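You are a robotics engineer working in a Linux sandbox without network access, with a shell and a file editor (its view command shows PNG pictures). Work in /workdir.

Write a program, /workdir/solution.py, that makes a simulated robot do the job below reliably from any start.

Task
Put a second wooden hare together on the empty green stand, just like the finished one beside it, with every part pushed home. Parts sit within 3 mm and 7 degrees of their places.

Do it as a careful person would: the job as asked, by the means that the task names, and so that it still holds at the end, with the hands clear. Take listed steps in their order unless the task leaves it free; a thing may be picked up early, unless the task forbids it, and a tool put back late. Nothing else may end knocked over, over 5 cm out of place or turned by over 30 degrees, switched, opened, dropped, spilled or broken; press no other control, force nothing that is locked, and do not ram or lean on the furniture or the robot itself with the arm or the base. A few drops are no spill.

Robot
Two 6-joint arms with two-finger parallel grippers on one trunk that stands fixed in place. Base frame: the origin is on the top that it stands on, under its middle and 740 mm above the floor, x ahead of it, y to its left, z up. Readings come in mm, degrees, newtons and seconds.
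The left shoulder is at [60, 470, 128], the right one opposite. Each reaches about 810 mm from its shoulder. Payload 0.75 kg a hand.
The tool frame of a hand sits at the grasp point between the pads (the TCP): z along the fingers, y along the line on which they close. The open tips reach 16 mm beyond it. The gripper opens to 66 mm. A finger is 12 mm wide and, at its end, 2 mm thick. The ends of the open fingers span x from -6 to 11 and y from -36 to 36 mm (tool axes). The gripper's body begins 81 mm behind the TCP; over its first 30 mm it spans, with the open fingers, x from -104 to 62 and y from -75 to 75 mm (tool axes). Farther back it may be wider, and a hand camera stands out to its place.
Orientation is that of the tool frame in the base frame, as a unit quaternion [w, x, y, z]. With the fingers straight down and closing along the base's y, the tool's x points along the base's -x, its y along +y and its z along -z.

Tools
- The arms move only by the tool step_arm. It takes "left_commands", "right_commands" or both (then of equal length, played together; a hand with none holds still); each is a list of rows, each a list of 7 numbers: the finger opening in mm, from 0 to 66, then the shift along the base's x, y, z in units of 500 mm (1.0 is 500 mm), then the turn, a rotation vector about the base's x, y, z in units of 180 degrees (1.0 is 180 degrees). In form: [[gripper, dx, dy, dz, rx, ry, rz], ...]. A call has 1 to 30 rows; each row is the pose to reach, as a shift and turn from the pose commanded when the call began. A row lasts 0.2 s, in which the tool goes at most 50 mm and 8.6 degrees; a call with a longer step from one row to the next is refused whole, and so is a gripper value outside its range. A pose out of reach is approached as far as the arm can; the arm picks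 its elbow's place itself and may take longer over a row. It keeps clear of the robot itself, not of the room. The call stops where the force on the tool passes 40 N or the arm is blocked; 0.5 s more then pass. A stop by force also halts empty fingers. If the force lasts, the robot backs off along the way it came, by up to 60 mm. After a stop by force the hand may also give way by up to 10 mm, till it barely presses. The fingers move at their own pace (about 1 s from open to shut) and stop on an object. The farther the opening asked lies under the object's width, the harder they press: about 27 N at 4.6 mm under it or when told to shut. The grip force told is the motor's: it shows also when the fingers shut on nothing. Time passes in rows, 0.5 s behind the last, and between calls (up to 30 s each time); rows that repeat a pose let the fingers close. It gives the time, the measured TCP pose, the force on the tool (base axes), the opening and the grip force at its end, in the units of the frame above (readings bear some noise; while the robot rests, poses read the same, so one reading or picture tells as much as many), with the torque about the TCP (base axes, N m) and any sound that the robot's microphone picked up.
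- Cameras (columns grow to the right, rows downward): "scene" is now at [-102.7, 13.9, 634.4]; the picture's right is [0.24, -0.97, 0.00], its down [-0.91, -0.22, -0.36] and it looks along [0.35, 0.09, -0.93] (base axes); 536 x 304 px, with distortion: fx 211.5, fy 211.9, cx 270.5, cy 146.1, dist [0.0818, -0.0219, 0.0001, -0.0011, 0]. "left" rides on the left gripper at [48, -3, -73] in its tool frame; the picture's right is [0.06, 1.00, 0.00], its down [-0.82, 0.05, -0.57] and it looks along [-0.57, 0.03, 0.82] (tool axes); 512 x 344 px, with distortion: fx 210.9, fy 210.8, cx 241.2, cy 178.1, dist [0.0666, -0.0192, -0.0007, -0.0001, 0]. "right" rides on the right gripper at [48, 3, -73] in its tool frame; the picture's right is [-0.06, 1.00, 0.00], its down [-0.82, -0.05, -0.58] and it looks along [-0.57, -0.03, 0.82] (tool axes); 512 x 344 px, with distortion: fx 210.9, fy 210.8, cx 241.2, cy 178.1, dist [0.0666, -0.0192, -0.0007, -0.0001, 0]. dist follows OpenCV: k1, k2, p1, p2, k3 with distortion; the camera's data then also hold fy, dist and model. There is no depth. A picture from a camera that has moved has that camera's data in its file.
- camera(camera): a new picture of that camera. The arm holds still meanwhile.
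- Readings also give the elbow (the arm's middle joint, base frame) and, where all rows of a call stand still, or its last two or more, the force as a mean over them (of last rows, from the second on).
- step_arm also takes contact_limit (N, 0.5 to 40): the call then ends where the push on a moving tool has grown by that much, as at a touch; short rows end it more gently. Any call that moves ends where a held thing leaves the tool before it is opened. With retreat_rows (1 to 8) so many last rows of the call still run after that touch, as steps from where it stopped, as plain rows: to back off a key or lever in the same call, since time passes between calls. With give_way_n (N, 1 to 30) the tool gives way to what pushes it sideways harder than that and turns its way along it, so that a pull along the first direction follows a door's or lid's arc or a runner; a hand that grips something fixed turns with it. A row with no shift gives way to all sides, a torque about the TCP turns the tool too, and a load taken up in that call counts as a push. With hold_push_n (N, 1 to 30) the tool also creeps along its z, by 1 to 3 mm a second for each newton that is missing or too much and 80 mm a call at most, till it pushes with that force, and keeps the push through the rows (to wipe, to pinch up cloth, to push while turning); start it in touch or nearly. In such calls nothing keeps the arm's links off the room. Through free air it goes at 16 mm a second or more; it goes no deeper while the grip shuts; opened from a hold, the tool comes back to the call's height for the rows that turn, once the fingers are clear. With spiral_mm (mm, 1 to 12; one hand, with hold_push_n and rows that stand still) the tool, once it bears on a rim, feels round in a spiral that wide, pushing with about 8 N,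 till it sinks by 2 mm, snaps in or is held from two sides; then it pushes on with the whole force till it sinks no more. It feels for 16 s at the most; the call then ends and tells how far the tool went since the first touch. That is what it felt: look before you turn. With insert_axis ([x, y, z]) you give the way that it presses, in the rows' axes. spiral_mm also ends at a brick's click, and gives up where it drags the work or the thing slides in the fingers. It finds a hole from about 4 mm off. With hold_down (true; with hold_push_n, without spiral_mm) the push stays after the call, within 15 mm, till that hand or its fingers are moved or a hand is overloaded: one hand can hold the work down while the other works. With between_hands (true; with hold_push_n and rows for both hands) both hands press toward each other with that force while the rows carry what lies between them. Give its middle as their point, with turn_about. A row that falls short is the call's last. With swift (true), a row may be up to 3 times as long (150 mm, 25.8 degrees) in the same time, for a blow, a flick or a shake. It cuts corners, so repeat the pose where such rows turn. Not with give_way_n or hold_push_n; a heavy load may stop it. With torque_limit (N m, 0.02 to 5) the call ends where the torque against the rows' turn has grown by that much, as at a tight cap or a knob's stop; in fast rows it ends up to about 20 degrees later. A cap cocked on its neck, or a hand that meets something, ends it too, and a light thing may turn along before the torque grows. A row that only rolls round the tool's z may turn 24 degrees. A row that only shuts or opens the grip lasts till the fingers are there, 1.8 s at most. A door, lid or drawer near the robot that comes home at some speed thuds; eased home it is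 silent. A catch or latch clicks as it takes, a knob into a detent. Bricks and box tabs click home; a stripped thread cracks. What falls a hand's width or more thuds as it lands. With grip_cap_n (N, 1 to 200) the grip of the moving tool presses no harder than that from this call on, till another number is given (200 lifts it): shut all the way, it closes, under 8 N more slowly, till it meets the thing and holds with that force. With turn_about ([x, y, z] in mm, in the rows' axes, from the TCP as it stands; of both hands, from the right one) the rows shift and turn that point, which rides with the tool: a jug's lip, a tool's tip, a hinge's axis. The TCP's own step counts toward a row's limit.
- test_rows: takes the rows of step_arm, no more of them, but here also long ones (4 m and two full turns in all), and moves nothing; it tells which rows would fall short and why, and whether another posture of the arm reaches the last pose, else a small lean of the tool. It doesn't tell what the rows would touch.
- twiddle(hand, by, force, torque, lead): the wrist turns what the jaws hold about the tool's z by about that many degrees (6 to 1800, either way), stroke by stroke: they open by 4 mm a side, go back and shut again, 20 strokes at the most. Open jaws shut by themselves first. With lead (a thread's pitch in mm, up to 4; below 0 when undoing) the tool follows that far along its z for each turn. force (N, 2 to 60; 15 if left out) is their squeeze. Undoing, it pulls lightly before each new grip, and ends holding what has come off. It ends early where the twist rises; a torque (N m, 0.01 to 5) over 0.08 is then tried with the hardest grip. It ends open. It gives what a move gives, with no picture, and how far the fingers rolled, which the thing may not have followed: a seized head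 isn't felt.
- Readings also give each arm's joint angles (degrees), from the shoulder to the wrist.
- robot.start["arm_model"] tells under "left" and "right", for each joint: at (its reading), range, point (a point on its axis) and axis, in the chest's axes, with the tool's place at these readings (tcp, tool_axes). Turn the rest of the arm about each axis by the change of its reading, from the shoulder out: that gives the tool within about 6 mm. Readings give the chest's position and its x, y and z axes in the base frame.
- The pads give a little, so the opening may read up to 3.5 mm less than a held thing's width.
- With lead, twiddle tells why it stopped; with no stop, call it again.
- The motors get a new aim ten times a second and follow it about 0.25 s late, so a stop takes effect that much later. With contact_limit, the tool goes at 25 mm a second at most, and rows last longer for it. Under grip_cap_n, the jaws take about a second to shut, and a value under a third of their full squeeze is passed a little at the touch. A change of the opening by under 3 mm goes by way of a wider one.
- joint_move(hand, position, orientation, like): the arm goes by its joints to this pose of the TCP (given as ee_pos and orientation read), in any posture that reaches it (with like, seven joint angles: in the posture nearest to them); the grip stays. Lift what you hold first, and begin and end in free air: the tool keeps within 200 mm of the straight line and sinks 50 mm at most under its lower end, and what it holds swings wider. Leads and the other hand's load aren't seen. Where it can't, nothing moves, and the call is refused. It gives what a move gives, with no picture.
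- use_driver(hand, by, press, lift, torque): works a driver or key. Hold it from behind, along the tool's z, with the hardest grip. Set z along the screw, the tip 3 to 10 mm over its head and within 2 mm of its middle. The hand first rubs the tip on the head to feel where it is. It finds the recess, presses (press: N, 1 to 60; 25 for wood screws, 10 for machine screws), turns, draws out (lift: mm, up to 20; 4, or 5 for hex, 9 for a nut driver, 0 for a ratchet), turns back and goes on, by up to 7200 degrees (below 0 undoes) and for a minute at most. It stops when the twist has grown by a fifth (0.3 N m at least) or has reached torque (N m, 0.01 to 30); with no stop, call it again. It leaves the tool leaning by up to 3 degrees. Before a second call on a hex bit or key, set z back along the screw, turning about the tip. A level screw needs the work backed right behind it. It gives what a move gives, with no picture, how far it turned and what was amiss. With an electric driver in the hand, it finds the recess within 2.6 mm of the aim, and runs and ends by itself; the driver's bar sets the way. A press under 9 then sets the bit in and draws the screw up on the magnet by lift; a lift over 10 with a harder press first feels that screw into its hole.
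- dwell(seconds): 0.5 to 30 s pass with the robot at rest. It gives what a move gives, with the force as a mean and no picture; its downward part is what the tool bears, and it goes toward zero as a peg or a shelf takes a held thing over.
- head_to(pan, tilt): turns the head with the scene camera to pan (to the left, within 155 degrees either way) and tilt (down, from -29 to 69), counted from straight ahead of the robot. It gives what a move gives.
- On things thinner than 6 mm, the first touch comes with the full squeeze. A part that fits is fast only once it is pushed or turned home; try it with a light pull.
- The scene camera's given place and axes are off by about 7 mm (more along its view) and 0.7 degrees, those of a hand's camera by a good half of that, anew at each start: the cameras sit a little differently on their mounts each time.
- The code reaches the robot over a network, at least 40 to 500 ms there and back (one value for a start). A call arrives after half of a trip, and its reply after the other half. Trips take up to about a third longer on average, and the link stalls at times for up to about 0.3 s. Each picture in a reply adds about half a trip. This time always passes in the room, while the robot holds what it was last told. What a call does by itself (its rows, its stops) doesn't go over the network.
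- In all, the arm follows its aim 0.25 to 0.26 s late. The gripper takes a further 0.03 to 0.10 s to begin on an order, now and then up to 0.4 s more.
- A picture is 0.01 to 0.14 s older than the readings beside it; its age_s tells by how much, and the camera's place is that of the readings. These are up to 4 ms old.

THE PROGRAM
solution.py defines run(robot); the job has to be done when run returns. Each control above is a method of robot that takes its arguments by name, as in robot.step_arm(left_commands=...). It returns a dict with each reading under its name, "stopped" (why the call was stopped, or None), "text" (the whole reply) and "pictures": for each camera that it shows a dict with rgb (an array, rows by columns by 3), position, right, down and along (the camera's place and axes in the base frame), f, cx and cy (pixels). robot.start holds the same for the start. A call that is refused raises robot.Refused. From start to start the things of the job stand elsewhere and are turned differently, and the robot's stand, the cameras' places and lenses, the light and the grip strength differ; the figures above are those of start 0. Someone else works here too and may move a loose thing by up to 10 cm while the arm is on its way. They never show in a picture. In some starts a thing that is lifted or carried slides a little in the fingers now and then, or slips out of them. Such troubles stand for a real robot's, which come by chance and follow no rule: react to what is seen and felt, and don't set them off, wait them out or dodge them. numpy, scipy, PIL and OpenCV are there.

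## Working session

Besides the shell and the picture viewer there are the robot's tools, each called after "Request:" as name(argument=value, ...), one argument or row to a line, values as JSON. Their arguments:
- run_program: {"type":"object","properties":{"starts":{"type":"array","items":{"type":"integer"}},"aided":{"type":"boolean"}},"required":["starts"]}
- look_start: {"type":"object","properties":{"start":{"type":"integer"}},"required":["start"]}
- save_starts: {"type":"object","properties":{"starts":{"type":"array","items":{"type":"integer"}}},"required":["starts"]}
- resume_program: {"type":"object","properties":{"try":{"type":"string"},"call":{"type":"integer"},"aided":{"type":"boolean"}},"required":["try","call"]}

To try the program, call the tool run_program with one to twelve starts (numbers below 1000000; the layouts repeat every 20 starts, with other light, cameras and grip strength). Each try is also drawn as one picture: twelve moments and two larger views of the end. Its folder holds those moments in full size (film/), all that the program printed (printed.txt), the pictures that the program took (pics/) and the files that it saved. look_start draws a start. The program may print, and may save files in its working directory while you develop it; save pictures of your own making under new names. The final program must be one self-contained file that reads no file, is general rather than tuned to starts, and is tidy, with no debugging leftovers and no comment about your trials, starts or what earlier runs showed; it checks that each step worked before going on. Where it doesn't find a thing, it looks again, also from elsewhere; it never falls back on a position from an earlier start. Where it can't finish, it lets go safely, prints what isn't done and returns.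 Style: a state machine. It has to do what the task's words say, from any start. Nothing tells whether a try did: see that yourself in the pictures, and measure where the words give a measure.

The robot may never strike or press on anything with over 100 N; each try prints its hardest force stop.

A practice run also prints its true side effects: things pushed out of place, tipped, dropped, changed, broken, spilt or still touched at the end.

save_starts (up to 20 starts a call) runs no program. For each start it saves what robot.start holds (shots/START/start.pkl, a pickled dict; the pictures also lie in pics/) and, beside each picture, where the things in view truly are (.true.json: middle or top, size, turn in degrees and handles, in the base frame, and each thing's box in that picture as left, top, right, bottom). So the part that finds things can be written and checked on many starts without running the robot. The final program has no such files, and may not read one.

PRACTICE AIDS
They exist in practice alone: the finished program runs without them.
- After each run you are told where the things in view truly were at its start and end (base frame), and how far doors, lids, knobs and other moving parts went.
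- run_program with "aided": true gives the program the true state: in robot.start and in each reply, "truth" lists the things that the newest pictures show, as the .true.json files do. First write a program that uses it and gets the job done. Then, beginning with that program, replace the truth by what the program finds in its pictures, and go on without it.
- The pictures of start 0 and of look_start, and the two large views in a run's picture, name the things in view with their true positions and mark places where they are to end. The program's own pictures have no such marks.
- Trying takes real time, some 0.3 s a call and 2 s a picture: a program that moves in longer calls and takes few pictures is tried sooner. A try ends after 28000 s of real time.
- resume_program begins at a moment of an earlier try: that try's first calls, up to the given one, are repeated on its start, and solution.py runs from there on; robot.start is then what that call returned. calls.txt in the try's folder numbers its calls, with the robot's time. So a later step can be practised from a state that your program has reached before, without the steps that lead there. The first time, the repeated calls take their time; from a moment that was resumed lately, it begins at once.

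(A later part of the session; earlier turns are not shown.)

```bash
cd /workdir; cat src/a_geometry.py src/b_shapes.py src/c_parts.py
```

```text
"""Puts the second wooden hare together on the empty green stand.

Lengths are in mm, angles in degrees, and poses are 4 x 4 matrices in the base frame.
"""
import copy
from collections import namedtuple
from functools import cached_property, lru_cache

import cv2
import numpy as np
from scipy.interpolate import CubicSpline
from scipy.ndimage import gaussian_filter1d, uniform_filter1d
from scipy.optimize import least_squares
from scipy.spatial import ConvexHull
from scipy.spatial.transform import Rotation

# ---------------------------------------------------------------- geometry

X, Y, Z = np.eye(3)


def shift(x=0.0, y=0.0, z=0.0):
    pose = np.eye(4)
    pose[:3, 3] = x, y, z
    return pose


def turn(axis, degrees):
    pose = np.eye(4)
    pose[:3, :3] = cv2.Rodrigues(np.asarray(axis, float) * np.radians(degrees))[0]
    return pose


def frame(rotation, origin):
    pose = shift(*origin)
    pose[:3, :3] = rotation
    return pose


def inverse(pose):
    return frame(pose[:3, :3].T, -pose[:3, :3].T @ pose[:3, 3])


def carry(pose, points):
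    return np.asarray(points) @ pose[:3, :3].T + pose[:3, 3]


def rotation_vector(matrix):
    return Rotation.from_matrix(matrix[:3, :3]).as_rotvec(degrees=True)


def nudge(pose, step, pivot=(0, 0, 0)):
    """The pose shifted by step[:3] and turned by step[3:] about a point of its own."""
    rotation = turn(step[3:], 1)[:3, :3] @ pose[:3, :3]
    return frame(rotation, carry(pose, pivot) + step[:3] - rotation @ pivot)


def difference(pose, other, pivot=(0, 0, 0)):
    """The step that nudges other into pose."""
    return np.r_[carry(pose, pivot) - carry(other, pivot), rotation_vector(pose @ inverse(other))]


def norm(vectors):
    return np.linalg.norm(vectors, axis=-1)


def unit(vectors):
    return vectors / np.maximum(norm(vectors), 1e-9)[..., None]


def angle_between(a, b):
    return np.degrees(np.arccos(np.clip(unit(a) @ unit(b), -1, 1)))


def heading(pose):
    return np.degrees(np.arctan2(pose[1, 0], pose[0, 0]))


def sigmoid(x):
    return 1 / (1 + np.exp(-np.clip(x, -30, 30)))


# ---------------------------------------------------------------- shapes

GREEN, RED, BROWN, WOOD, WHITE, BLUE, DARK, PINK, BLACK = range(9)
Piece = namedtuple("Piece", "corners paint planes middle radius")
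Mark = namedtuple("Mark", "corners paint normals piece")


class Shape:
    """A rigid thing: convex pieces, and marks (holes and patches of paint) drawn on them."""

    def __init__(self, pieces, marks=()):
        loops = [np.asarray(item[0], float) for item in (*pieces, *marks)]
        self.points = np.vstack(loops)
        ends = np.cumsum([0] + [len(loop) for loop in loops])
        spans = [np.arange(a, b) for a, b in zip(ends, ends[1:])]
        self.pieces = []
        for span, (_, paint) in zip(spans, pieces):
            points = self.points[span]
            planes = np.unique(ConvexHull(points).equations.round(4), axis=0)
            middle = (points.min(0) + points.max(0)) / 2
            self.pieces.append(Piece(span, paint, planes, middle, norm(points - middle).max()))
        self.marks = [Mark(span, paint, np.broadcast_to(normals, (len(span), 3)), piece)
                      for span, (_, paint, normals, piece) in zip(spans[len(pieces):], marks)]
        self.low, self.high = self.points.min(0), self.points.max(0)
        self.middle = (self.low + self.high) / 2
        self.radius = norm(self.points - self.middle).max()

    @cached_property
    def skin(self):
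        """Points about 4 mm apart along the edges of the pieces."""
        points = []
        for piece in self.pieces:
            corners = self.points[piece.corners]
            points.append(corners)
            sides = np.unique(np.sort(ConvexHull(corners).simplices[:, [0, 1, 1, 2, 2, 0]].reshape(-1, 2)), axis=0)
            points += [np.linspace(a, b, int(norm(b - a) / 4) + 2) for a, b in corners[sides] if norm(b - a) > 6]
        points = np.vstack(points)
        return points[np.unique((points / 3).round(), axis=0, return_index=True)[1]]

    def distance(self, points, horizon):
        """How near the points come (negative inside), if that is under horizon."""
        points = points[np.maximum(self.low - points, points - self.high).max(1) < horizon]
        for piece in self.pieces:
            near = points[norm(points - piece.middle) < piece.radius + max(horizon, 0)]
            if len(near):
                horizon = min(horizon, (near @ piece.planes[:, :3].T + piece.planes[:, 3]).max(1).min())
        return horizon


def joined(things):
    """One shape out of several, each at its pose."""
    pieces, marks = [], []
    for shape, pose in things:
        points = carry(pose, shape.points)
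        marks += [(points[m.corners], m.paint, m.normals @ pose[:3, :3].T, m.piece + len(pieces)) for m in shape.marks]
        pieces += [(points[piece.corners], piece.paint) for piece in shape.pieces]
    return Shape(pieces, marks)


def clearance(movers, obstacles, horizon=20.0):
    """The least gap between two lists of placed shapes, if that is under horizon."""
    for shape, pose in movers:
        for other, place in obstacles:
            between = inverse(place) @ pose
            middle = carry(between, shape.middle)
            if norm(middle - middle.clip(other.low, other.high)) < shape.radius + max(horizon, 0):
                horizon = other.distance(carry(between, shape.skin), horizon)
                horizon = shape.distance(carry(inverse(between), other.skin), horizon)
    return horizon


def rectangle(x, y, length, width=None):
    half = np.array([length, length if width is None else width]) / 2
    return np.array([[1, 1], [-1, 1], [-1, -1], [1, -1]]) * half + [x, y]


def rounded(x0, x1, y0, y1, radii, steps=5):
    arcs = []
    corners = [(x1, y1, 1, 1), (x0, y1, -1, 1), (x0, y0, -1, -1), (x1, y0, 1, -1)]
    for quarter, ((x, y, sx, sy), r) in enumerate(zip(corners, radii)):
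        a = (quarter + np.linspace(0, 1, steps + 1)) * np.pi / 2
        arcs.append(np.c_[x - sx * r + r * np.cos(a), y - sy * r + r * np.sin(a)])
    return np.vstack(arcs)


def circle(radius, steps=32):
    a = np.arange(steps) * 2 * np.pi / steps
    return np.c_[np.cos(a), np.sin(a)] * radius


def level(outline, z):
    return np.c_[outline, np.full(len(outline), z)]


def prism(outline, z0, z1):
    return np.vstack([level(outline, z0), level(outline, z1)])


def box(x0, x1, y0, y1, z0, z1):
    return prism(np.array([[x0, y0], [x1, y0], [x1, y1], [x0, y1]]), z0, z1)


def peg(length, width, root, tip, x=0.0, y=0.0):
    """A square peg with a chamfered tip."""
    shoulder = tip - 1.5 * np.sign(tip - root)
    return np.vstack([prism(rectangle(x, y, length, width), root, shoulder),
                      level(rectangle(x, y, length - 2, width - 2), tip)])


def turned(heights, radii, steps=32):
    return np.vstack([level(circle(r, steps), z) for z, r in zip(heights, radii)])


def barrel(heights, radii, rings=13, steps=32):
    """A turned piece with a smooth profile through these radii."""
    share = -np.cos(np.linspace(0.35, np.pi - 0.35, rings))
    z = np.interp(share, share[[0, -1]], [heights[0], heights[-1]])
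    return turned(z, np.sqrt(CubicSpline(heights, np.square(radii))(z)), steps)


def ball(middle, radius, steps=12):
    a = np.linspace(0.2, np.pi - 0.2, steps // 2 + 1)
    return turned(np.cos(a), np.sin(a), steps) * radius + middle


# ---------------------------------------------------------------- the things of the job
# A part's frame has x to the hare's front, y to its left and z up, as the part sits in the hare.

BOARD_TOP, STAND_TOP = 6.0, 22.0
Grasp = namedtuple("Grasp", "hand width cost")
Kind = namedtuple("Kind", "name shape seats way travel joint symmetries grasps")


def hole(x, y, z, length, width=None, facing=Z):
    return level(rectangle(x, y, length, width), z), DARK, facing, 0


def grasps(centre, across, width, depth, best_lean, leans, cost=0.0):
    """Grasps that close along a line and come from above, leaning about that line.

    The fingertips reach depth beyond the centre. A negative lean lowers the hand's camera.
    """
    result = []
    for closing in (across, -across):
        upright = frame(np.c_[np.cross(Z, closing), closing, -Z], centre)
        result += [Grasp(upright @ turn(Y, lean) @ shift(z=depth), width, cost + ((lean - best_lean) / 30) ** 2)
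                   for lean in leans]
    return result


def spins(count):
    return [turn(Z, 360 * k / count) for k in range(count)]


def make_stand():
    plate = prism(rounded(-48, 48, -60, 60, (30, 30, 24, 24)), BOARD_TOP, STAND_TOP)
    return Shape([(plate, GREEN), (peg(12, 12, STAND_TOP, 47, x=-10), WOOD)], [hole(20, 39, STAND_TOP, 8.5)])


def make_board():
    blocks = [box(-55, -35, 92, 176, 6, 19), box(32, 62, 145, 175, 6, 19),
              box(28, 66, 97, 119, 6, 19), box(-24, 14, -271, -249, 6, 19)]
    return Shape([(box(-95, 95, -330, 330, 0, BOARD_TOP), WHITE)] + [(block, WOOD) for block in blocks])


def make_feet():
    toe = rounded(13.5, 46, 3.2, 21, (8.3, 0, 0, 8.3), 4)
    outlines = [rounded(-15, 13.5, -21, 21, (0, 7, 7, 0), 4), toe, toe * [1, -1]]
    shape = Shape([(prism(part, 0.2, 8.6), WHITE) for part in outlines],
                  [hole(0, 0, 9, 12.4), hole(0, 0, 0, 12.4, facing=-Z)])
    holds = [grasp for x, cost in ((2, 0), (12, 0.7), (24, 2), (34, 3))
             for z, extra in ((1.8, 0), (3.5, 0.7), (5, 2))
             for grasp in grasps((x, 0, z), Y, 42, 0, 0, range(-45, 46, 15), cost + extra)]
    return Kind("feet", shape, [shift(-10, 0, 22)], -Z, 25.0, np.zeros(3), spins(1), holds)


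def make_body():
    trunk = barrel(np.linspace(0, 64, 7), (16.3, 24.5, 26.1, 26, 24.5, 20.4, 10.3), 15, 40)
    trunk[:, 1] = trunk[:, 1].clip(-22, 22)
    belly = circle(1, 20) * [10.2, 12.2] + [0, 27]
    belly = np.c_[np.sqrt(26.3 ** 2 - belly[:, 0] ** 2), belly]
    sides = [(level(rectangle(0, 42, 8.6), 22 * side)[:, [0, 2, 1]], DARK, side * Y, 0) for side in (1, -1)]
    shape = Shape([(trunk, BROWN), (peg(9.7, 9.7, 64, 84), WOOD), (ball((-27.2, 0, 15.8), 8, 16), WHITE)],
                  [hole(0, 0, 0, 12.4, facing=-Z), (belly, WHITE, unit(belly * [1, 1, 0]), 0), *sides])
    holds = grasps((0, 0, 36), Y, 44, 8, -15, range(-60, 61, 15))
    for angle in range(-60, 61, 15):
        holds += grasps((0, 0, 33), turn(Z, angle)[:3, 0], 52, 6, 0, range(-60, 61, 15), 6)
    return Kind("body", shape, [shift(-10, 0, 31)], -Z, 16.0, np.zeros(3), spins(1), holds)


def make_collar():
    wing = np.array([[x, y, side * z] for x in (14.2, 21.4) for y, z in ((0, 1.3), (13.1, 3.9)) for side in (1, -1)])
    shape = Shape([(prism(circle(15), -3.7, 3.7), RED), (wing, RED), (wing * [1, -1, 1], RED)],
                  [hole(0, 0, 4, 10.2), hole(0, 0, -4, 10.2, facing=-Z)])
    holds = [grasp for angle in (0, -15, 15) for z, extra in ((-2.3, 0), (-1, 0.7), (0.5, 2))
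             for grasp in grasps((0, 0, z), turn(Z, angle)[:3, 1], 30, 0, 0, range(-45, 46, 15), extra + abs(angle) / 8)]
    holds += [grasp for z, extra in ((-2.3, 3), (-1, 4)) for grasp in grasps((3, 0, z), X, 36, 0, 0, range(-45, 46, 15), extra)]
    return Kind("collar", shape, [shift(-10, 0, 99)], -Z, 20.0, -4 * Z, [np.eye(4), turn(X, 180)], holds)


def make_head():
    pieces = [(barrel(np.linspace(0, 34, 5), (13, 21, 22.9, 21.6, 16.1), 11, 40), BROWN), (ball((22.8, 0, 14.9), 2.6), PINK)]
    for side in (1, -1):
        pieces += [(ball((20.7, 3.8 * side, 10.3), np.array([2.9, 5.4, 3.6])), WHITE),
                   (ball((20.4, 8.8 * side, 21.8), np.array([1.9, 1.9, 2.4])), DARK)]
    shape = Shape(pieces, [hole(0, 0, 0, 10.2, facing=-Z), hole(0, 9.5, 34, 6.2, 8.2), hole(0, -9.5, 34, 6.2, 8.2)])
    holds = [grasp for angle in range(-45, 46, 15)
             for grasp in grasps((0, 0, 18), turn(Z, angle)[:3, 1], 46, 8, -15, range(-60, 61, 15), abs(angle) / 45)]
    return Kind("head", shape, [shift(-10, 0, 103)], -Z, 12.0, np.zeros(3), spins(1), holds)


def make_ear():
    def leaf(profile):
        return np.array(profile + [(-y, z) for y, z in profile[::-1]])

    blade = leaf([(5.9, 0), (8, 24.5), (7.6, 32), (2.6, 50), (0.8, 52)])
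    inside = leaf([(2.1, 8), (4.5, 27), (3.9, 33), (0.9, 45)])
    shape = Shape([(prism(blade, -2.8, 2.8)[:, [2, 0, 1]], BROWN), (peg(5.8, 7.8, 0, -11), WOOD)],
                  [(level(inside, 3)[:, [2, 0, 1]], PINK, X, 0)])
    holds = grasps((0, 0, 28), X, 6, 8, -15, range(-60, 61, 15)) + grasps((0, 0, 28), Y, 16, 8, -15, range(-60, 61, 15), 1)
    return Kind("ear", shape, [shift(-10, -9.5, 137), shift(-10, 9.5, 137)], -Z, 11.0, -11 * Z, spins(1), holds)


def make_arm():
    a = np.linspace(0, np.pi, 9)
    plate = np.vstack([np.c_[8.6 * np.cos(a), 2 + 7 * np.sin(a)], [[-8, -28], [-5.2, -31], [5.2, -31], [8, -28]]])
    shape = Shape([(prism(plate, 0, 8.8)[:, [0, 2, 1]], BROWN), (peg(8.4, 8.4, 0, -12.4)[:, [0, 2, 1]], WOOD)])
    holds = []
    for grasp in grasps((0, 6, -7), X, 17.5, 0, 0, range(-75, 76, 15)):
        outward = np.degrees(np.arcsin(-grasp.hand[1, 2]))
        holds.append(grasp._replace(cost=((outward - 30) / 30) ** 2 + (grasp.hand[1, 0] < 0)))
    holds += grasps((0, 4.4, -14), Y, 9, 4, 0, range(-75, 76, 15), 6)
    seats = [shift(-10, 22, 73), shift(-10, -22, 73) @ turn(Z, 180)]
    return Kind("arm", shape, seats, -Y, 12.4, -12.4 * Y, spins(1), holds)


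def make_egg():
    shell = barrel(33.5 * np.array([0, 0.1, 0.3, 0.5, 0.7, 0.9, 1]), (4.5, 10, 12.8, 13.1, 11.5, 7.3, 1), 15, 28)
    shape = Shape([(shell, BLUE), (peg(8.2, 8.2, 0, -10), WOOD)])
    holds = [grasp for angle in range(0, 180, 15)
             for grasp in grasps((0, 0, 15), turn(Z, angle)[:3, 1], 26, 7, -30, range(-60, 61, 15))]
    return Kind("egg", shape, [shift(20, 39, 22)], -Z, 10.0, -10 * Z, spins(4), holds)


STAND, BOARD = make_stand(), make_board()
FEET, EGG, BODY, ARM, COLLAR, HEAD, EAR = KINDS = (
    make_feet(), make_egg(), make_body(), make_arm(), make_collar(), make_head(), make_ear())
FINISHED_HARE = joined([(STAND, np.eye(4))] + [(kind.shape, seat) for kind in KINDS for seat in kind.seats])

# ---------------------------------------------------------------- the robot's own shapes
# The hand frame has the tool's axes, and its origin midway between the fingertips.

WRIST = Shape([(piece, BLACK) for piece in (
    box(-33, 20, -76, 76, -118, -94), box(20, 58, -24, 24, -128, -80),
    box(-107, -33, -32, 32, -158, -108), box(-50, 35, -40, 40, -250, -118))])
FOREARM_SHAPE = Shape([(prism(circle(48, 8), -20, 330)[:, [2, 0, 1]], BLACK)])
TRUNK = Shape([(piece, BLACK) for piece in (
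    prism(circle(48, 16), 0, 46), prism(circle(34, 12), 46, 108),
    np.vstack([level(circle(24, 8), 108), level(circle(24, 8) - [130, 0], 600)]))])
ARM_BASE = Shape([(prism(circle(115, 12), 0, 30), BLACK), (prism(circle(70, 12), 30, 190), BLACK)])


@lru_cache(256)
def fingers(opening):
    """The tapered ends of both fingers, and their roots."""
    def section(side, z, x0, x1, inner, outer):
        return [[x, side * (opening / 2 + y), z] for x in (x0, x1) for y in (inner, outer)]

    ends, roots = [], []
    for side in (1, -1):
        waist = section(side, -45, -21.2, 14, 4.2, 21.3)
        ends.append((section(side, 0, -5, 5, 0, 1.7) + waist, BLACK))
        roots.append((waist + section(side, -58, -33, 25, 5, 31) + section(side, -95, -33, 25, 6, 32), BLACK))
    return Shape(ends), Shape(roots)


def hand_shapes(hand, opening):
    return [(shape, hand) for shape in (*fingers(round(opening, 1)), WRIST)]
```

```bash
cd /workdir; cat src/d_vision.py src/e_arm.py
```

```text
# ---------------------------------------------------------------- vision

Outline = namedtuple("Outline", "points pixels normals inner outer ends")
Fit = namedtuple("Fit", "pose score information count")


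class Picture:
    """A camera picture with its lens, its pose and the things that ride in front of it."""

    def __init__(self, data):
        self.image = data["rgb"].astype(np.float32)
        self.size = np.array(self.image.shape[1::-1])
        self.focus = np.array([data["f"], data.get("fy", data["f"])])
        self.centre = np.array([data["cx"], data["cy"]])
        self.lens = data.get("dist", np.zeros(5))
        axes = Rotation.from_matrix(np.c_[data["right"], data["down"], data["along"]])
        self.pose = frame(axes.as_matrix(), data["position"])
        self.riders = []
        self.paints = paint_maps(self.image)

    def project(self, points):
        """Pixels of points given in the camera's frame."""
        k1, k2, p1, p2, k3 = self.lens
        x, y = points[..., 0] / points[..., 2], points[..., 1] / points[..., 2]
        r = np.minimum(x * x + y * y, 2.6)
        gain = 1 + r * (k1 + r * (k2 + r * k3))
        u = x * gain + 2 * p1 * x * y + p2 * (r + 2 * x * x)
        v = y * gain + p1 * (r + 2 * y * y) + 2 * p2 * x * y
        return np.stack([u, v], -1) * self.focus + self.centre

    def pixels(self, points):
        local = carry(inverse(self.pose), points)
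        local[..., 2] = np.maximum(local[..., 2], 5)
        return self.project(local)

    def rays(self, pixels):
        pixels = np.asarray(pixels, float)
        rays = np.concatenate([(pixels - self.centre) / self.focus, np.ones_like(pixels[..., :1])], -1)
        for _ in range(6):
            rays[..., :2] -= (self.project(rays) - pixels) / self.focus
        return rays @ self.pose[:3, :3].T

    def on_level(self, pixels, z):
        rays, eye = self.rays(pixels), self.pose[:3, 3]
        return eye + rays * (z - eye[2]) / np.minimum(rays[..., 2:], -1e-3)

    def holds(self, pixels, margin=3):
        return ((pixels > margin) & (pixels < self.size - 1 - margin)).all(-1)


def sample(image, pixels):
    pixels = pixels.astype(np.float32)
    return cv2.remap(image, pixels[..., 0], pixels[..., 1], cv2.INTER_CUBIC, borderMode=cv2.BORDER_REPLICATE)


def paint_maps(image):
    """For each paint, how much each pixel looks like it."""
    logs = np.log(cv2.GaussianBlur(image, (0, 0), 0.6) + 6)
    a, b, top = logs[..., 0] - logs[..., 1], logs[..., 1] - logs[..., 2], logs.max(-1)
    return np.array([
        sigmoid((-a - 0.12) * 25) * sigmoid((b - 0.05) * 20),
        sigmoid((a - 0.6 - 0.45 * b) * 14),
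        sigmoid((a - 0.39) * 25) * sigmoid((b - 0.2) * 15),
        sigmoid((a - 0.14) * 30) * sigmoid((0.42 - a) * 25) * sigmoid((b - 0.2) * 20),
        sigmoid((0.1 - b) * 50) * sigmoid((0.1 - abs(a)) * 40) * sigmoid((top - 4.2) * 6),
        sigmoid((-b - 0.12) * 20),
        sigmoid((3.74 - top) * 8),
        sigmoid((a - 0.3) * 20) * sigmoid((0.15 - b) * 15),
        sigmoid((4.44 - top) * 5)], np.float32)


def entry(piece, eye, targets):
    """Where the rays from eye enter a convex piece: 1 is at the target, inf is a miss."""
    result = np.full(len(targets), np.inf)
    rays = targets - eye
    near = norm(np.cross(unit(rays), piece.middle - eye)) < piece.radius
    if near.any():
        slope = rays[near] @ piece.planes[:, :3].T
        where = -(piece.planes[:, :3] @ eye + piece.planes[:, 3]) / np.where(slope == 0, 1e-9, slope)
        first = np.where(slope < 0, where, -np.inf).max(1)
        last = np.where(slope >= 0, where, np.inf).min(1)
        result[near] = np.where((first < last) & (last > 0), first, np.inf)
    return result


def walk(corners, local, pixels, usable, spacing):
    """Even samples round a loop: its two corners, the blend of them and the outward normal."""
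    following = np.roll(corners, -1)
    a, b = pixels[corners], pixels[following]
    lengths = norm(b - a) + 1e-9
    marks = np.r_[0, np.cumsum(lengths)]
    count = int(min(marks[-1] / spacing, 400)) + 1
    along = (np.arange(count) + 0.5) * marks[-1] / count
    side = np.searchsorted(marks, along) - 1
    share = (along - marks[side]) / lengths[side]
    first, second = corners[side], following[side]
    blend = share * local[first, 2] / (share * local[first, 2] + (1 - share) * local[second, 2])
    winding = np.sign(np.sum(a[:, 0] * b[:, 1] - a[:, 1] * b[:, 0]))
    normals = (b - a)[side, ::-1] * [winding, -winding] / lengths[side, None]
    return np.c_[first, second, blend, normals][usable[first] & usable[second] & (marks[-1] > 6)]


def outline(picture, shape, pose, others=(), spacing=2.0):
    """Samples on those edges of the shape that the picture should show."""
    to_camera = inverse(picture.pose) @ pose
    eye = inverse(to_camera)[:3, 3]
    local = carry(to_camera, shape.points)
    usable = local[:, 2] > 8
    local[:, 2] = np.maximum(local[:, 2], 8)
    pixels = picture.project(local)
    flat = (local[:, :2] / local[:, 2:]).astype(np.float32)
    loops = []
    for index, piece in enumerate(shape.pieces):
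        hull = cv2.convexHull(flat[piece.corners], returnPoints=False)[:, 0]
        loops.append((piece.corners[hull], index, piece.paint, -1))
    for mark in shape.marks:
        facing = np.sum(unit(eye - shape.points[mark.corners]) * mark.normals, 1) > 0.25
        usable[mark.corners] &= facing
        if facing.any():
            loops.append((mark.corners, mark.piece, mark.paint, shape.pieces[mark.piece].paint))
    rows = [walk(loop[0], local, pixels, usable, spacing) for loop in loops]
    owner, inner, outer = np.repeat([loop[1:] for loop in loops], [len(r) for r in rows], 0).T
    rows = np.vstack(rows)
    ends, blend, normals = rows[:, :2].astype(int), rows[:, 2:3], rows[:, 3:]
    points = shape.points[ends[:, 0]] * (1 - blend) + shape.points[ends[:, 1]] * blend
    local = carry(to_camera, points)
    pixels = picture.project(local)
    keep = picture.holds(pixels) & (norm(local[:, :2]) < 1.5 * local[:, 2])

    beside = carry(picture.pose, local + level(normals, 0) * local[:, 2:] * 0.8 / picture.focus[0])
    limit = 1 - 1.5 / norm(local)
    behind = np.where(outer >= 0, -np.inf, np.inf)
    for number, (thing, place) in enumerate([(shape, pose), *others, *picture.riders]):
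        if number and thing is shape and place is pose:
            continue
        back = inverse(place)
        eye, targets = carry(back, picture.pose[:3, 3]), carry(back, beside)
        if not np.any(norm(np.cross(unit(targets - eye), thing.middle - eye)) < thing.radius):
            continue
        for index, piece in enumerate(thing.pieces):
            depth = entry(piece, eye, targets)
            if number == 0:
                depth[owner == index] = np.inf
            keep &= depth > limit
            nearer = depth < behind
            behind[nearer], outer[nearer] = depth[nearer], piece.paint
    keep &= outer != inner
    return Outline(points[keep], pixels[keep], normals[keep], inner[keep], outer[keep], rows[keep, :3])


def find_edges(picture, edges, reach):
    """How far outside each sample the picture's edge lies, and how convincing it is."""
    steps = np.arange(-reach - 3, reach + 3.01, 0.5)
    across = edges.pixels[:, None] + steps[:, None] * edges.normals[:, None]
    tangents = edges.normals[:, None, ::-1] * [1, -1]
    colours = sum(sample(picture.image, across + k * tangents) for k in (-0.8, 0, 0.8)) / 3
    slope = 2 * norm(gaussian_filter1d(colours, 1.2, axis=1, order=1))
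    contrast = slope / (gaussian_filter1d(colours.mean(2), 2, axis=1) + 25)
    inside = np.zeros(slope.shape)
    for paints, weight in ((edges.inner, 1.0), (edges.outer, -0.7)):
        for paint in np.unique(paints[paints >= 0]):
            inside[paints == paint] += weight * sample(picture.paints[paint], across[paints == paint])
    inside = uniform_filter1d(inside, 4, axis=1)
    quality = np.zeros(slope.shape)
    quality[:, 4:-4] = np.clip(0.2 + inside[:, :-8] - inside[:, 8:], 0.02, 1)
    quality[:, 1:-1] *= (slope[:, 1:-1] > slope[:, :-2]) & (slope[:, 1:-1] >= slope[:, 2:])
    quality *= contrast / (contrast + 0.08) * (np.abs(steps) <= reach)
    best = np.argmax(quality * np.exp(-0.5 * (steps / reach) ** 2), 1).clip(1, len(steps) - 2)
    before, peak, after = (slope[np.arange(len(best)), best + k] for k in (-1, 0, 1))
    fine = np.clip((before - after) / np.minimum(before - 2 * peak + after, -1e-6), -2, 2)
    return steps[best] + fine / 4, quality[np.arange(len(best)), best]


def leverage(picture, edges, pose, pivot):
    """Pixels by which each edge sample moves outward for each component of a nudge."""
    points = carry(pose, edges.points)
    local = carry(inverse(picture.pose), points)
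    normals = edges.normals * picture.focus
    pull = np.c_[normals, -np.sum(normals * local[:, :2], 1) / local[:, 2]] / local[:, 2:]
    pull = pull @ picture.pose[:3, :3].T
    return np.c_[pull, np.radians(np.cross(points - carry(pose, pivot), pull))]


def stiffness(spread, axes=np.eye(4)):
    """Information matrix of a pose known to within spread, along and about the given axes."""
    basis = np.kron(np.eye(2), axes[:3, :3])
    return basis @ np.diag(np.array(spread, float) ** -2) @ basis.T


def fit(pictures, shape, pose, prior, others=(), reaches=(6, 4, 2.5, 1.5), expected=None):
    """Draws the shape's edges onto those of the pictures; prior holds it near the expected pose."""
    expected = pose if expected is None else expected
    for reach in reaches:
        found = []
        for picture in pictures:
            edges = outline(picture, shape, pose, others)
            if len(edges.points):
                found.append(np.c_[(leverage(picture, edges, pose, shape.middle), *find_edges(picture, edges, reach))])
        if sum(map(len, found)) < 12:
            return Fit(pose, 0.0, np.zeros((6, 6)), 0)
        found = np.vstack(found)
        lever, offsets, quality = found[:, :6], found[:, 6], found[:, 7]
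        strayed = difference(pose, expected, shape.middle)
        step, scale = np.zeros(6), max(0.35, reach / 4)
        for power in (1, 1, 2, 2, 2):
            weights = quality / (1 + ((offsets - lever @ step) / scale) ** 2) ** power / (2 * scale) ** 2
            information = lever.T @ (lever * weights[:, None])
            step = np.linalg.solve(information + prior, lever.T @ (weights * offsets) - prior @ strayed)
        pose = nudge(pose, step, shape.middle)
    score = np.mean(quality * np.exp(-0.5 * ((offsets - lever @ step) / 0.7) ** 2))
    return Fit(pose, float(score), information, len(offsets))




def best_fit(pictures, shape, poses, prior, others=(), reaches=(12, 8, 5, 3, 2, 1.5), enough=0.5):
    best = None
    for pose in poses:
        found = fit(pictures, shape, pose, prior, others, reaches)
        best = found if best is None or found.score > best.score else best
        if best.score > enough:
            break
    return best


def scattered(pose, distance):
    return [shift(x * distance, y * distance) @ pose for x, y in ((0, 0), (1, 0), (-1, 0), (0, 1), (0, -1))]
# ---------------------------------------------------------------- arms

UPPER_ARM, FOREARM, HAND = np.array([59.55, 0, 300]), 300.0, 199.7
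JOINT_RANGE = np.array([[-175, 175], [-104, 70], [2, 178], [-175, 175], [12, 126], [-175, 175]], float)
DOWN = turn(Y, 180)
TOOL_TO_HAND = shift(2.9, 0, 16.5)
MAX_OPENING = 66.0


class Blocked(Exception):
    """A move did not get where it was meant to."""


class Arm:
    """One arm: its kinematics, its calibration, and moves that make up for the play of its joints."""

    def __init__(self, robot, side):
        self.robot, self.side = robot, side
        self.sign = 1.0 if side == "right" else -1.0
        self.shoulder = np.add(robot.start["chest position"], robot.start["arm_model"][side]["point"][1])
        self.offsets = np.zeros(6)
        self.lag = np.zeros(6)
        self.grip = MAX_OPENING
        self.read(robot.start)
        self.nominal_mount = inverse(self.tool(self.joints)) @ Picture(robot.start["pictures"][side]).pose
        self.mount = self.nominal_mount
        self.camera_to_hand = inverse(self.mount) @ TOOL_TO_HAND
        self.load = None

    def read(self, reply):
        w, x, y, z = reply[self.side + "_orientation"]
        tool = frame(Rotation.from_quat([x, y, z, w]).as_matrix(), reply[self.side + "_ee_pos"])
        told = np.delete(reply[self.side + "_joint angles"], 2)
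        joints = self.solve(tool)
        self.joints = joints if np.all(np.abs(joints - told) < 2) else told
        self.opening = reply[self.side + "_gripper_width"]
        self.force = np.array(reply.get(self.side + "_mean force", reply[self.side + "_force"]))
        self.reply = reply

    def links(self, joints):
        """Elbow, wrist and tool frame at these joint angles."""
        waist = shift(*self.shoulder) @ turn(Z, self.sign * joints[0])
        elbow = waist @ turn(Y, joints[1]) @ shift(*UPPER_ARM) @ turn(Y, joints[2] - 90)
        wrist = elbow @ shift(FOREARM) @ turn(X, self.sign * joints[3]) @ turn(Y, joints[4])
        return elbow, wrist, wrist @ turn(X, self.sign * joints[5]) @ shift(HAND) @ turn(Y, 90)

    def tool(self, joints):
        return self.links(joints)[2]

    def solve(self, tool):
        """Joint angles for a tool frame; nan where it is out of reach."""
        wrist = tool[:3, 3] - HAND * tool[:3, 2] - self.shoulder
        upper = norm(UPPER_ARM)
        cosine = (wrist @ wrist - upper ** 2 - FOREARM ** 2) / (2 * upper * FOREARM)
        if abs(cosine) > 1:
            return np.full(6, np.nan)
        bend = np.arccos(cosine)
        lean = np.arctan2(norm(wrist[:2]), wrist[2]) - np.arctan2(FOREARM * np.sin(bend), upper + FOREARM * cosine)
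        crank = np.arctan2(UPPER_ARM[0], UPPER_ARM[2])
        waist, shoulder, elbow = np.degrees([np.arctan2(wrist[1], wrist[0]), lean - crank, bend + crank])
        m = (turn(Z, waist) @ turn(Y, shoulder + elbow - 90)).T[:3, :3] @ (tool @ turn(Y, -90))[:3, :3]
        roll, pitch, spin = np.degrees([np.arctan2(m[1, 0], -m[2, 0]), np.arccos(np.clip(m[0, 0], -1, 1)),
                                        np.arctan2(m[0, 1], m[0, 2])])
        return np.array([self.sign * waist, shoulder, elbow, self.sign * roll, pitch, self.sign * spin])

    def camera_at(self, joints):
        return self.tool(joints + self.offsets) @ self.mount

    def hand_at(self, joints):
        return self.camera_at(joints) @ self.camera_to_hand

    @property
    def hand(self):
        return self.hand_at(self.joints)

    def joints_for(self, hand):
        return self.solve(hand @ inverse(self.mount @ self.camera_to_hand)) - self.offsets

    def slack(self, joints):
        """Degrees to the nearest joint limit; negative where the posture is out of reach."""
        if np.isnan(joints).any():
            return -1.0
        stretched = joints[2] - 25
        return min(np.min(joints - JOINT_RANGE[:, 0]), np.min(JOINT_RANGE[:, 1] - joints), stretched)

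    def play(self):
        """By how much each joint trails its command; the shoulder's grows with its load."""
        elbow, wrist, _ = self.links(self.joints)
        reach = norm(wrist[:2, 3] - self.shoulder[:2])
        return np.array([0.12, np.clip(0.0016 * reach, 0.3, 0.85), 0.45, 0.2, 0.22, 0.15])

    def call(self, rows, **options):
        rows = [[float(self.grip), *map(float, np.r_[row[:3] / 500, row[3:] / 180])] for row in rows]
        try:
            reply = self.robot.step_arm(**{self.side + "_commands": rows}, **options)
        except self.robot.Refused as refusal:
            raise Blocked(str(refusal)) from refusal
        self.read(reply)
        return reply

    def follow(self, path, pace=45.0, rest=0, pressing=False, **options):
        """Runs through a list of joint angles. Returns why it stopped, or None."""
        play, last, lag, aims = self.play(), self.joints, self.lag, []
        for joints in path:
            lag = np.where(np.abs(joints - last) > 0.03, np.sign(joints - last) * play, lag)
            aims.append(joints + lag)
            last = joints
        rows, last = [], self.joints + self.lag
        for aim in aims:
            count = 1
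            while True:
                poses = [self.tool(last + (aim - last) * k / count) for k in range(count + 1)]
                steps = np.array([difference(b, a) for a, b in zip(poses, poses[1:])])
                excess = max(norm(steps[:, :3]).max() / pace, norm(steps[:, 3:]).max() / 8.2)
                if excess <= 1:
                    break
                count = max(count + 1, int(count * excess))
            rows += poses[1:]
            last = aim
        origin = self.tool(self.joints + self.lag)
        while rows:
            now, rows = rows[:21], rows[21:]
            reply = self.call([difference(row, origin) for row in now + now[-1:] * (0 if rows else rest)], **options)
            if reply["stopped"]:
                self.lag = np.zeros(6)
                return reply["stopped"]
            origin = now[-1]
        self.lag = last - self.joints if pressing else np.clip(last - self.joints, -play, play)
        return None

    def line(self, hand, step=8.0):
        """Joint angles along the straight line from here to a pose of the hand."""
        start = self.hand
        change = difference(hand, start)
        count = int(max(norm(change[:3]) / step, norm(change[3:]) / 6)) + 1
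        path = [self.joints_for(nudge(start, change * (k + 1) / count)) for k in range(count)]
        if np.isnan(path).any():
            raise Blocked("out of reach")
        return path

    def glide(self, hand, step=8.0, **options):
        return self.follow(self.line(hand, step), **options)

    def settle(self, hand, point=(0, 0, 0), spread=(0.6, 0.6, 0.6, 0.7, 0.7, 0.7), axes=np.eye(4), tries=8):
        """Corrects the joints till a point of the hand is within spread of where it should be.

        A joint cannot make very small steps, so as few are moved as will do. Returns the error left,
        in units of spread.
        """
        weight = np.linalg.cholesky(stiffness(spread, axes)).T
        for attempt in range(tries + 1):
            here = self.hand
            error = weight @ difference(hand, here, point)
            if np.abs(error).max() < 1 or attempt == tries:
                return np.abs(error).max()
            effect = weight @ np.array([difference(self.hand_at(self.joints + 0.1 * e), here, point) / 0.1
                                        for e in np.eye(6)]).T
            options = []
            for choice in range(1, 64):
                moved = np.array([choice >> k & 1 for k in range(6)], bool)
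                columns, step = effect[:, moved], np.zeros(6)
                step[moved] = np.linalg.solve(columns.T @ columns + 0.01 * np.eye(moved.sum()), columns.T @ error)
                options.append((np.sum((error - effect @ step) ** 2) + np.sum((0.1 * columns) ** 2), choice, step))
            if self.follow([self.joints + min(options)[2]]):
                raise Blocked("stopped while settling")

    def set_grip(self, opening, **options):
        self.grip = float(np.clip(opening, 0, MAX_OPENING))
        return self.call([np.zeros(6)], **options)

    def shapes(self, joints=None, opening=None):
        """The hand, the forearm and what the hand holds, as they would be at these joint angles."""
        joints = self.joints if joints is None else joints
        elbow, _, tool = self.links(joints + self.offsets)
        hand = tool @ self.mount @ self.camera_to_hand
        held = [(self.load.kind.shape, hand @ self.load.in_hand)] if self.load else []
        return hand_shapes(hand, self.opening if opening is None else opening) + [(FOREARM_SHAPE, elbow)] + held

    def look(self):
        picture = Picture(self.robot.camera(camera=self.side)["pictures"][self.side])
        picture.joints, picture.opening = self.joints, self.opening
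        return self.place(picture)

    def place(self, picture):
        """Gives one of this arm's pictures its pose according to the calibration."""
        picture.pose = self.camera_at(picture.joints)
        picture.riders = hand_shapes(picture.pose @ self.camera_to_hand, picture.opening)[:2]
        return picture

    def viewpoint(self, target, azimuth, elevation, distance):
        """The pose of the hand whose camera looks at a point."""
        hand = turn(Z, azimuth) @ turn(Y, elevation - 55) @ DOWN
        camera = hand @ inverse(self.camera_to_hand)
        return shift(*(target - camera[:3, 3] - distance * camera[:3, 2])) @ hand

    def find_fingers(self, pictures):
        """Measures how the camera sits on the hand, from the open fingers in its pictures."""
        views = [copy.copy(picture) for picture in pictures]
        for view in views:
            view.pose, view.riders = np.eye(4), []
        ends, roots = fingers(round(views[0].opening, 1))
        pose = nominal = inverse(self.nominal_mount) @ TOOL_TO_HAND
        for reach in (25, 18, 12, 8, 5, 3, 2, 2):
            pose = fit(views, ends, pose, stiffness((4, 4, 4, 0.3, 0.3, 0.3)), [(roots, pose)], (reach,), nominal).pose
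        self.camera_to_hand = pose
        self.mount = TOOL_TO_HAND @ inverse(pose)


def calibrate(arms, sightings, stand):
    """Finds joint offsets and camera mounts under which all sightings show the stand in one place.

    A sighting is an arm, its joint angles, the stand's pose in its camera, and a weighting matrix.
    """
    seats = [TOOL_TO_HAND @ inverse(arm.camera_to_hand) for arm in arms]
    spread = np.r_[np.tile([1, 1, 1, 2.5, 1.5, 2, 1.5, 1.5, 1.5, 0.4, 0.4, 0.4], len(arms)), 100, 100, 30]

    def misfit(values):
        for arm, seat, own in zip(arms, seats, values[:-3].reshape(-1, 12)):
            arm.offsets, arm.mount = own[:6], nudge(seat, own[6:], inverse(seat)[:3, 3])
        pose = nudge(stand, np.r_[values[-3:-1], 0, 0, 0, values[-1]])
        errors = [weight @ difference(arm.camera_at(joints) @ seen, pose, STAND.middle)
                  for arm, joints, seen, weight in sightings]
        return np.concatenate([*errors, values / spread])

    values = least_squares(misfit, np.zeros(len(spread)), loss="soft_l1", xtol=1e-4).x
    misfit(values)
    return nudge(stand, np.r_[values[-3:-1], 0, 0, 0, values[-1]])
```

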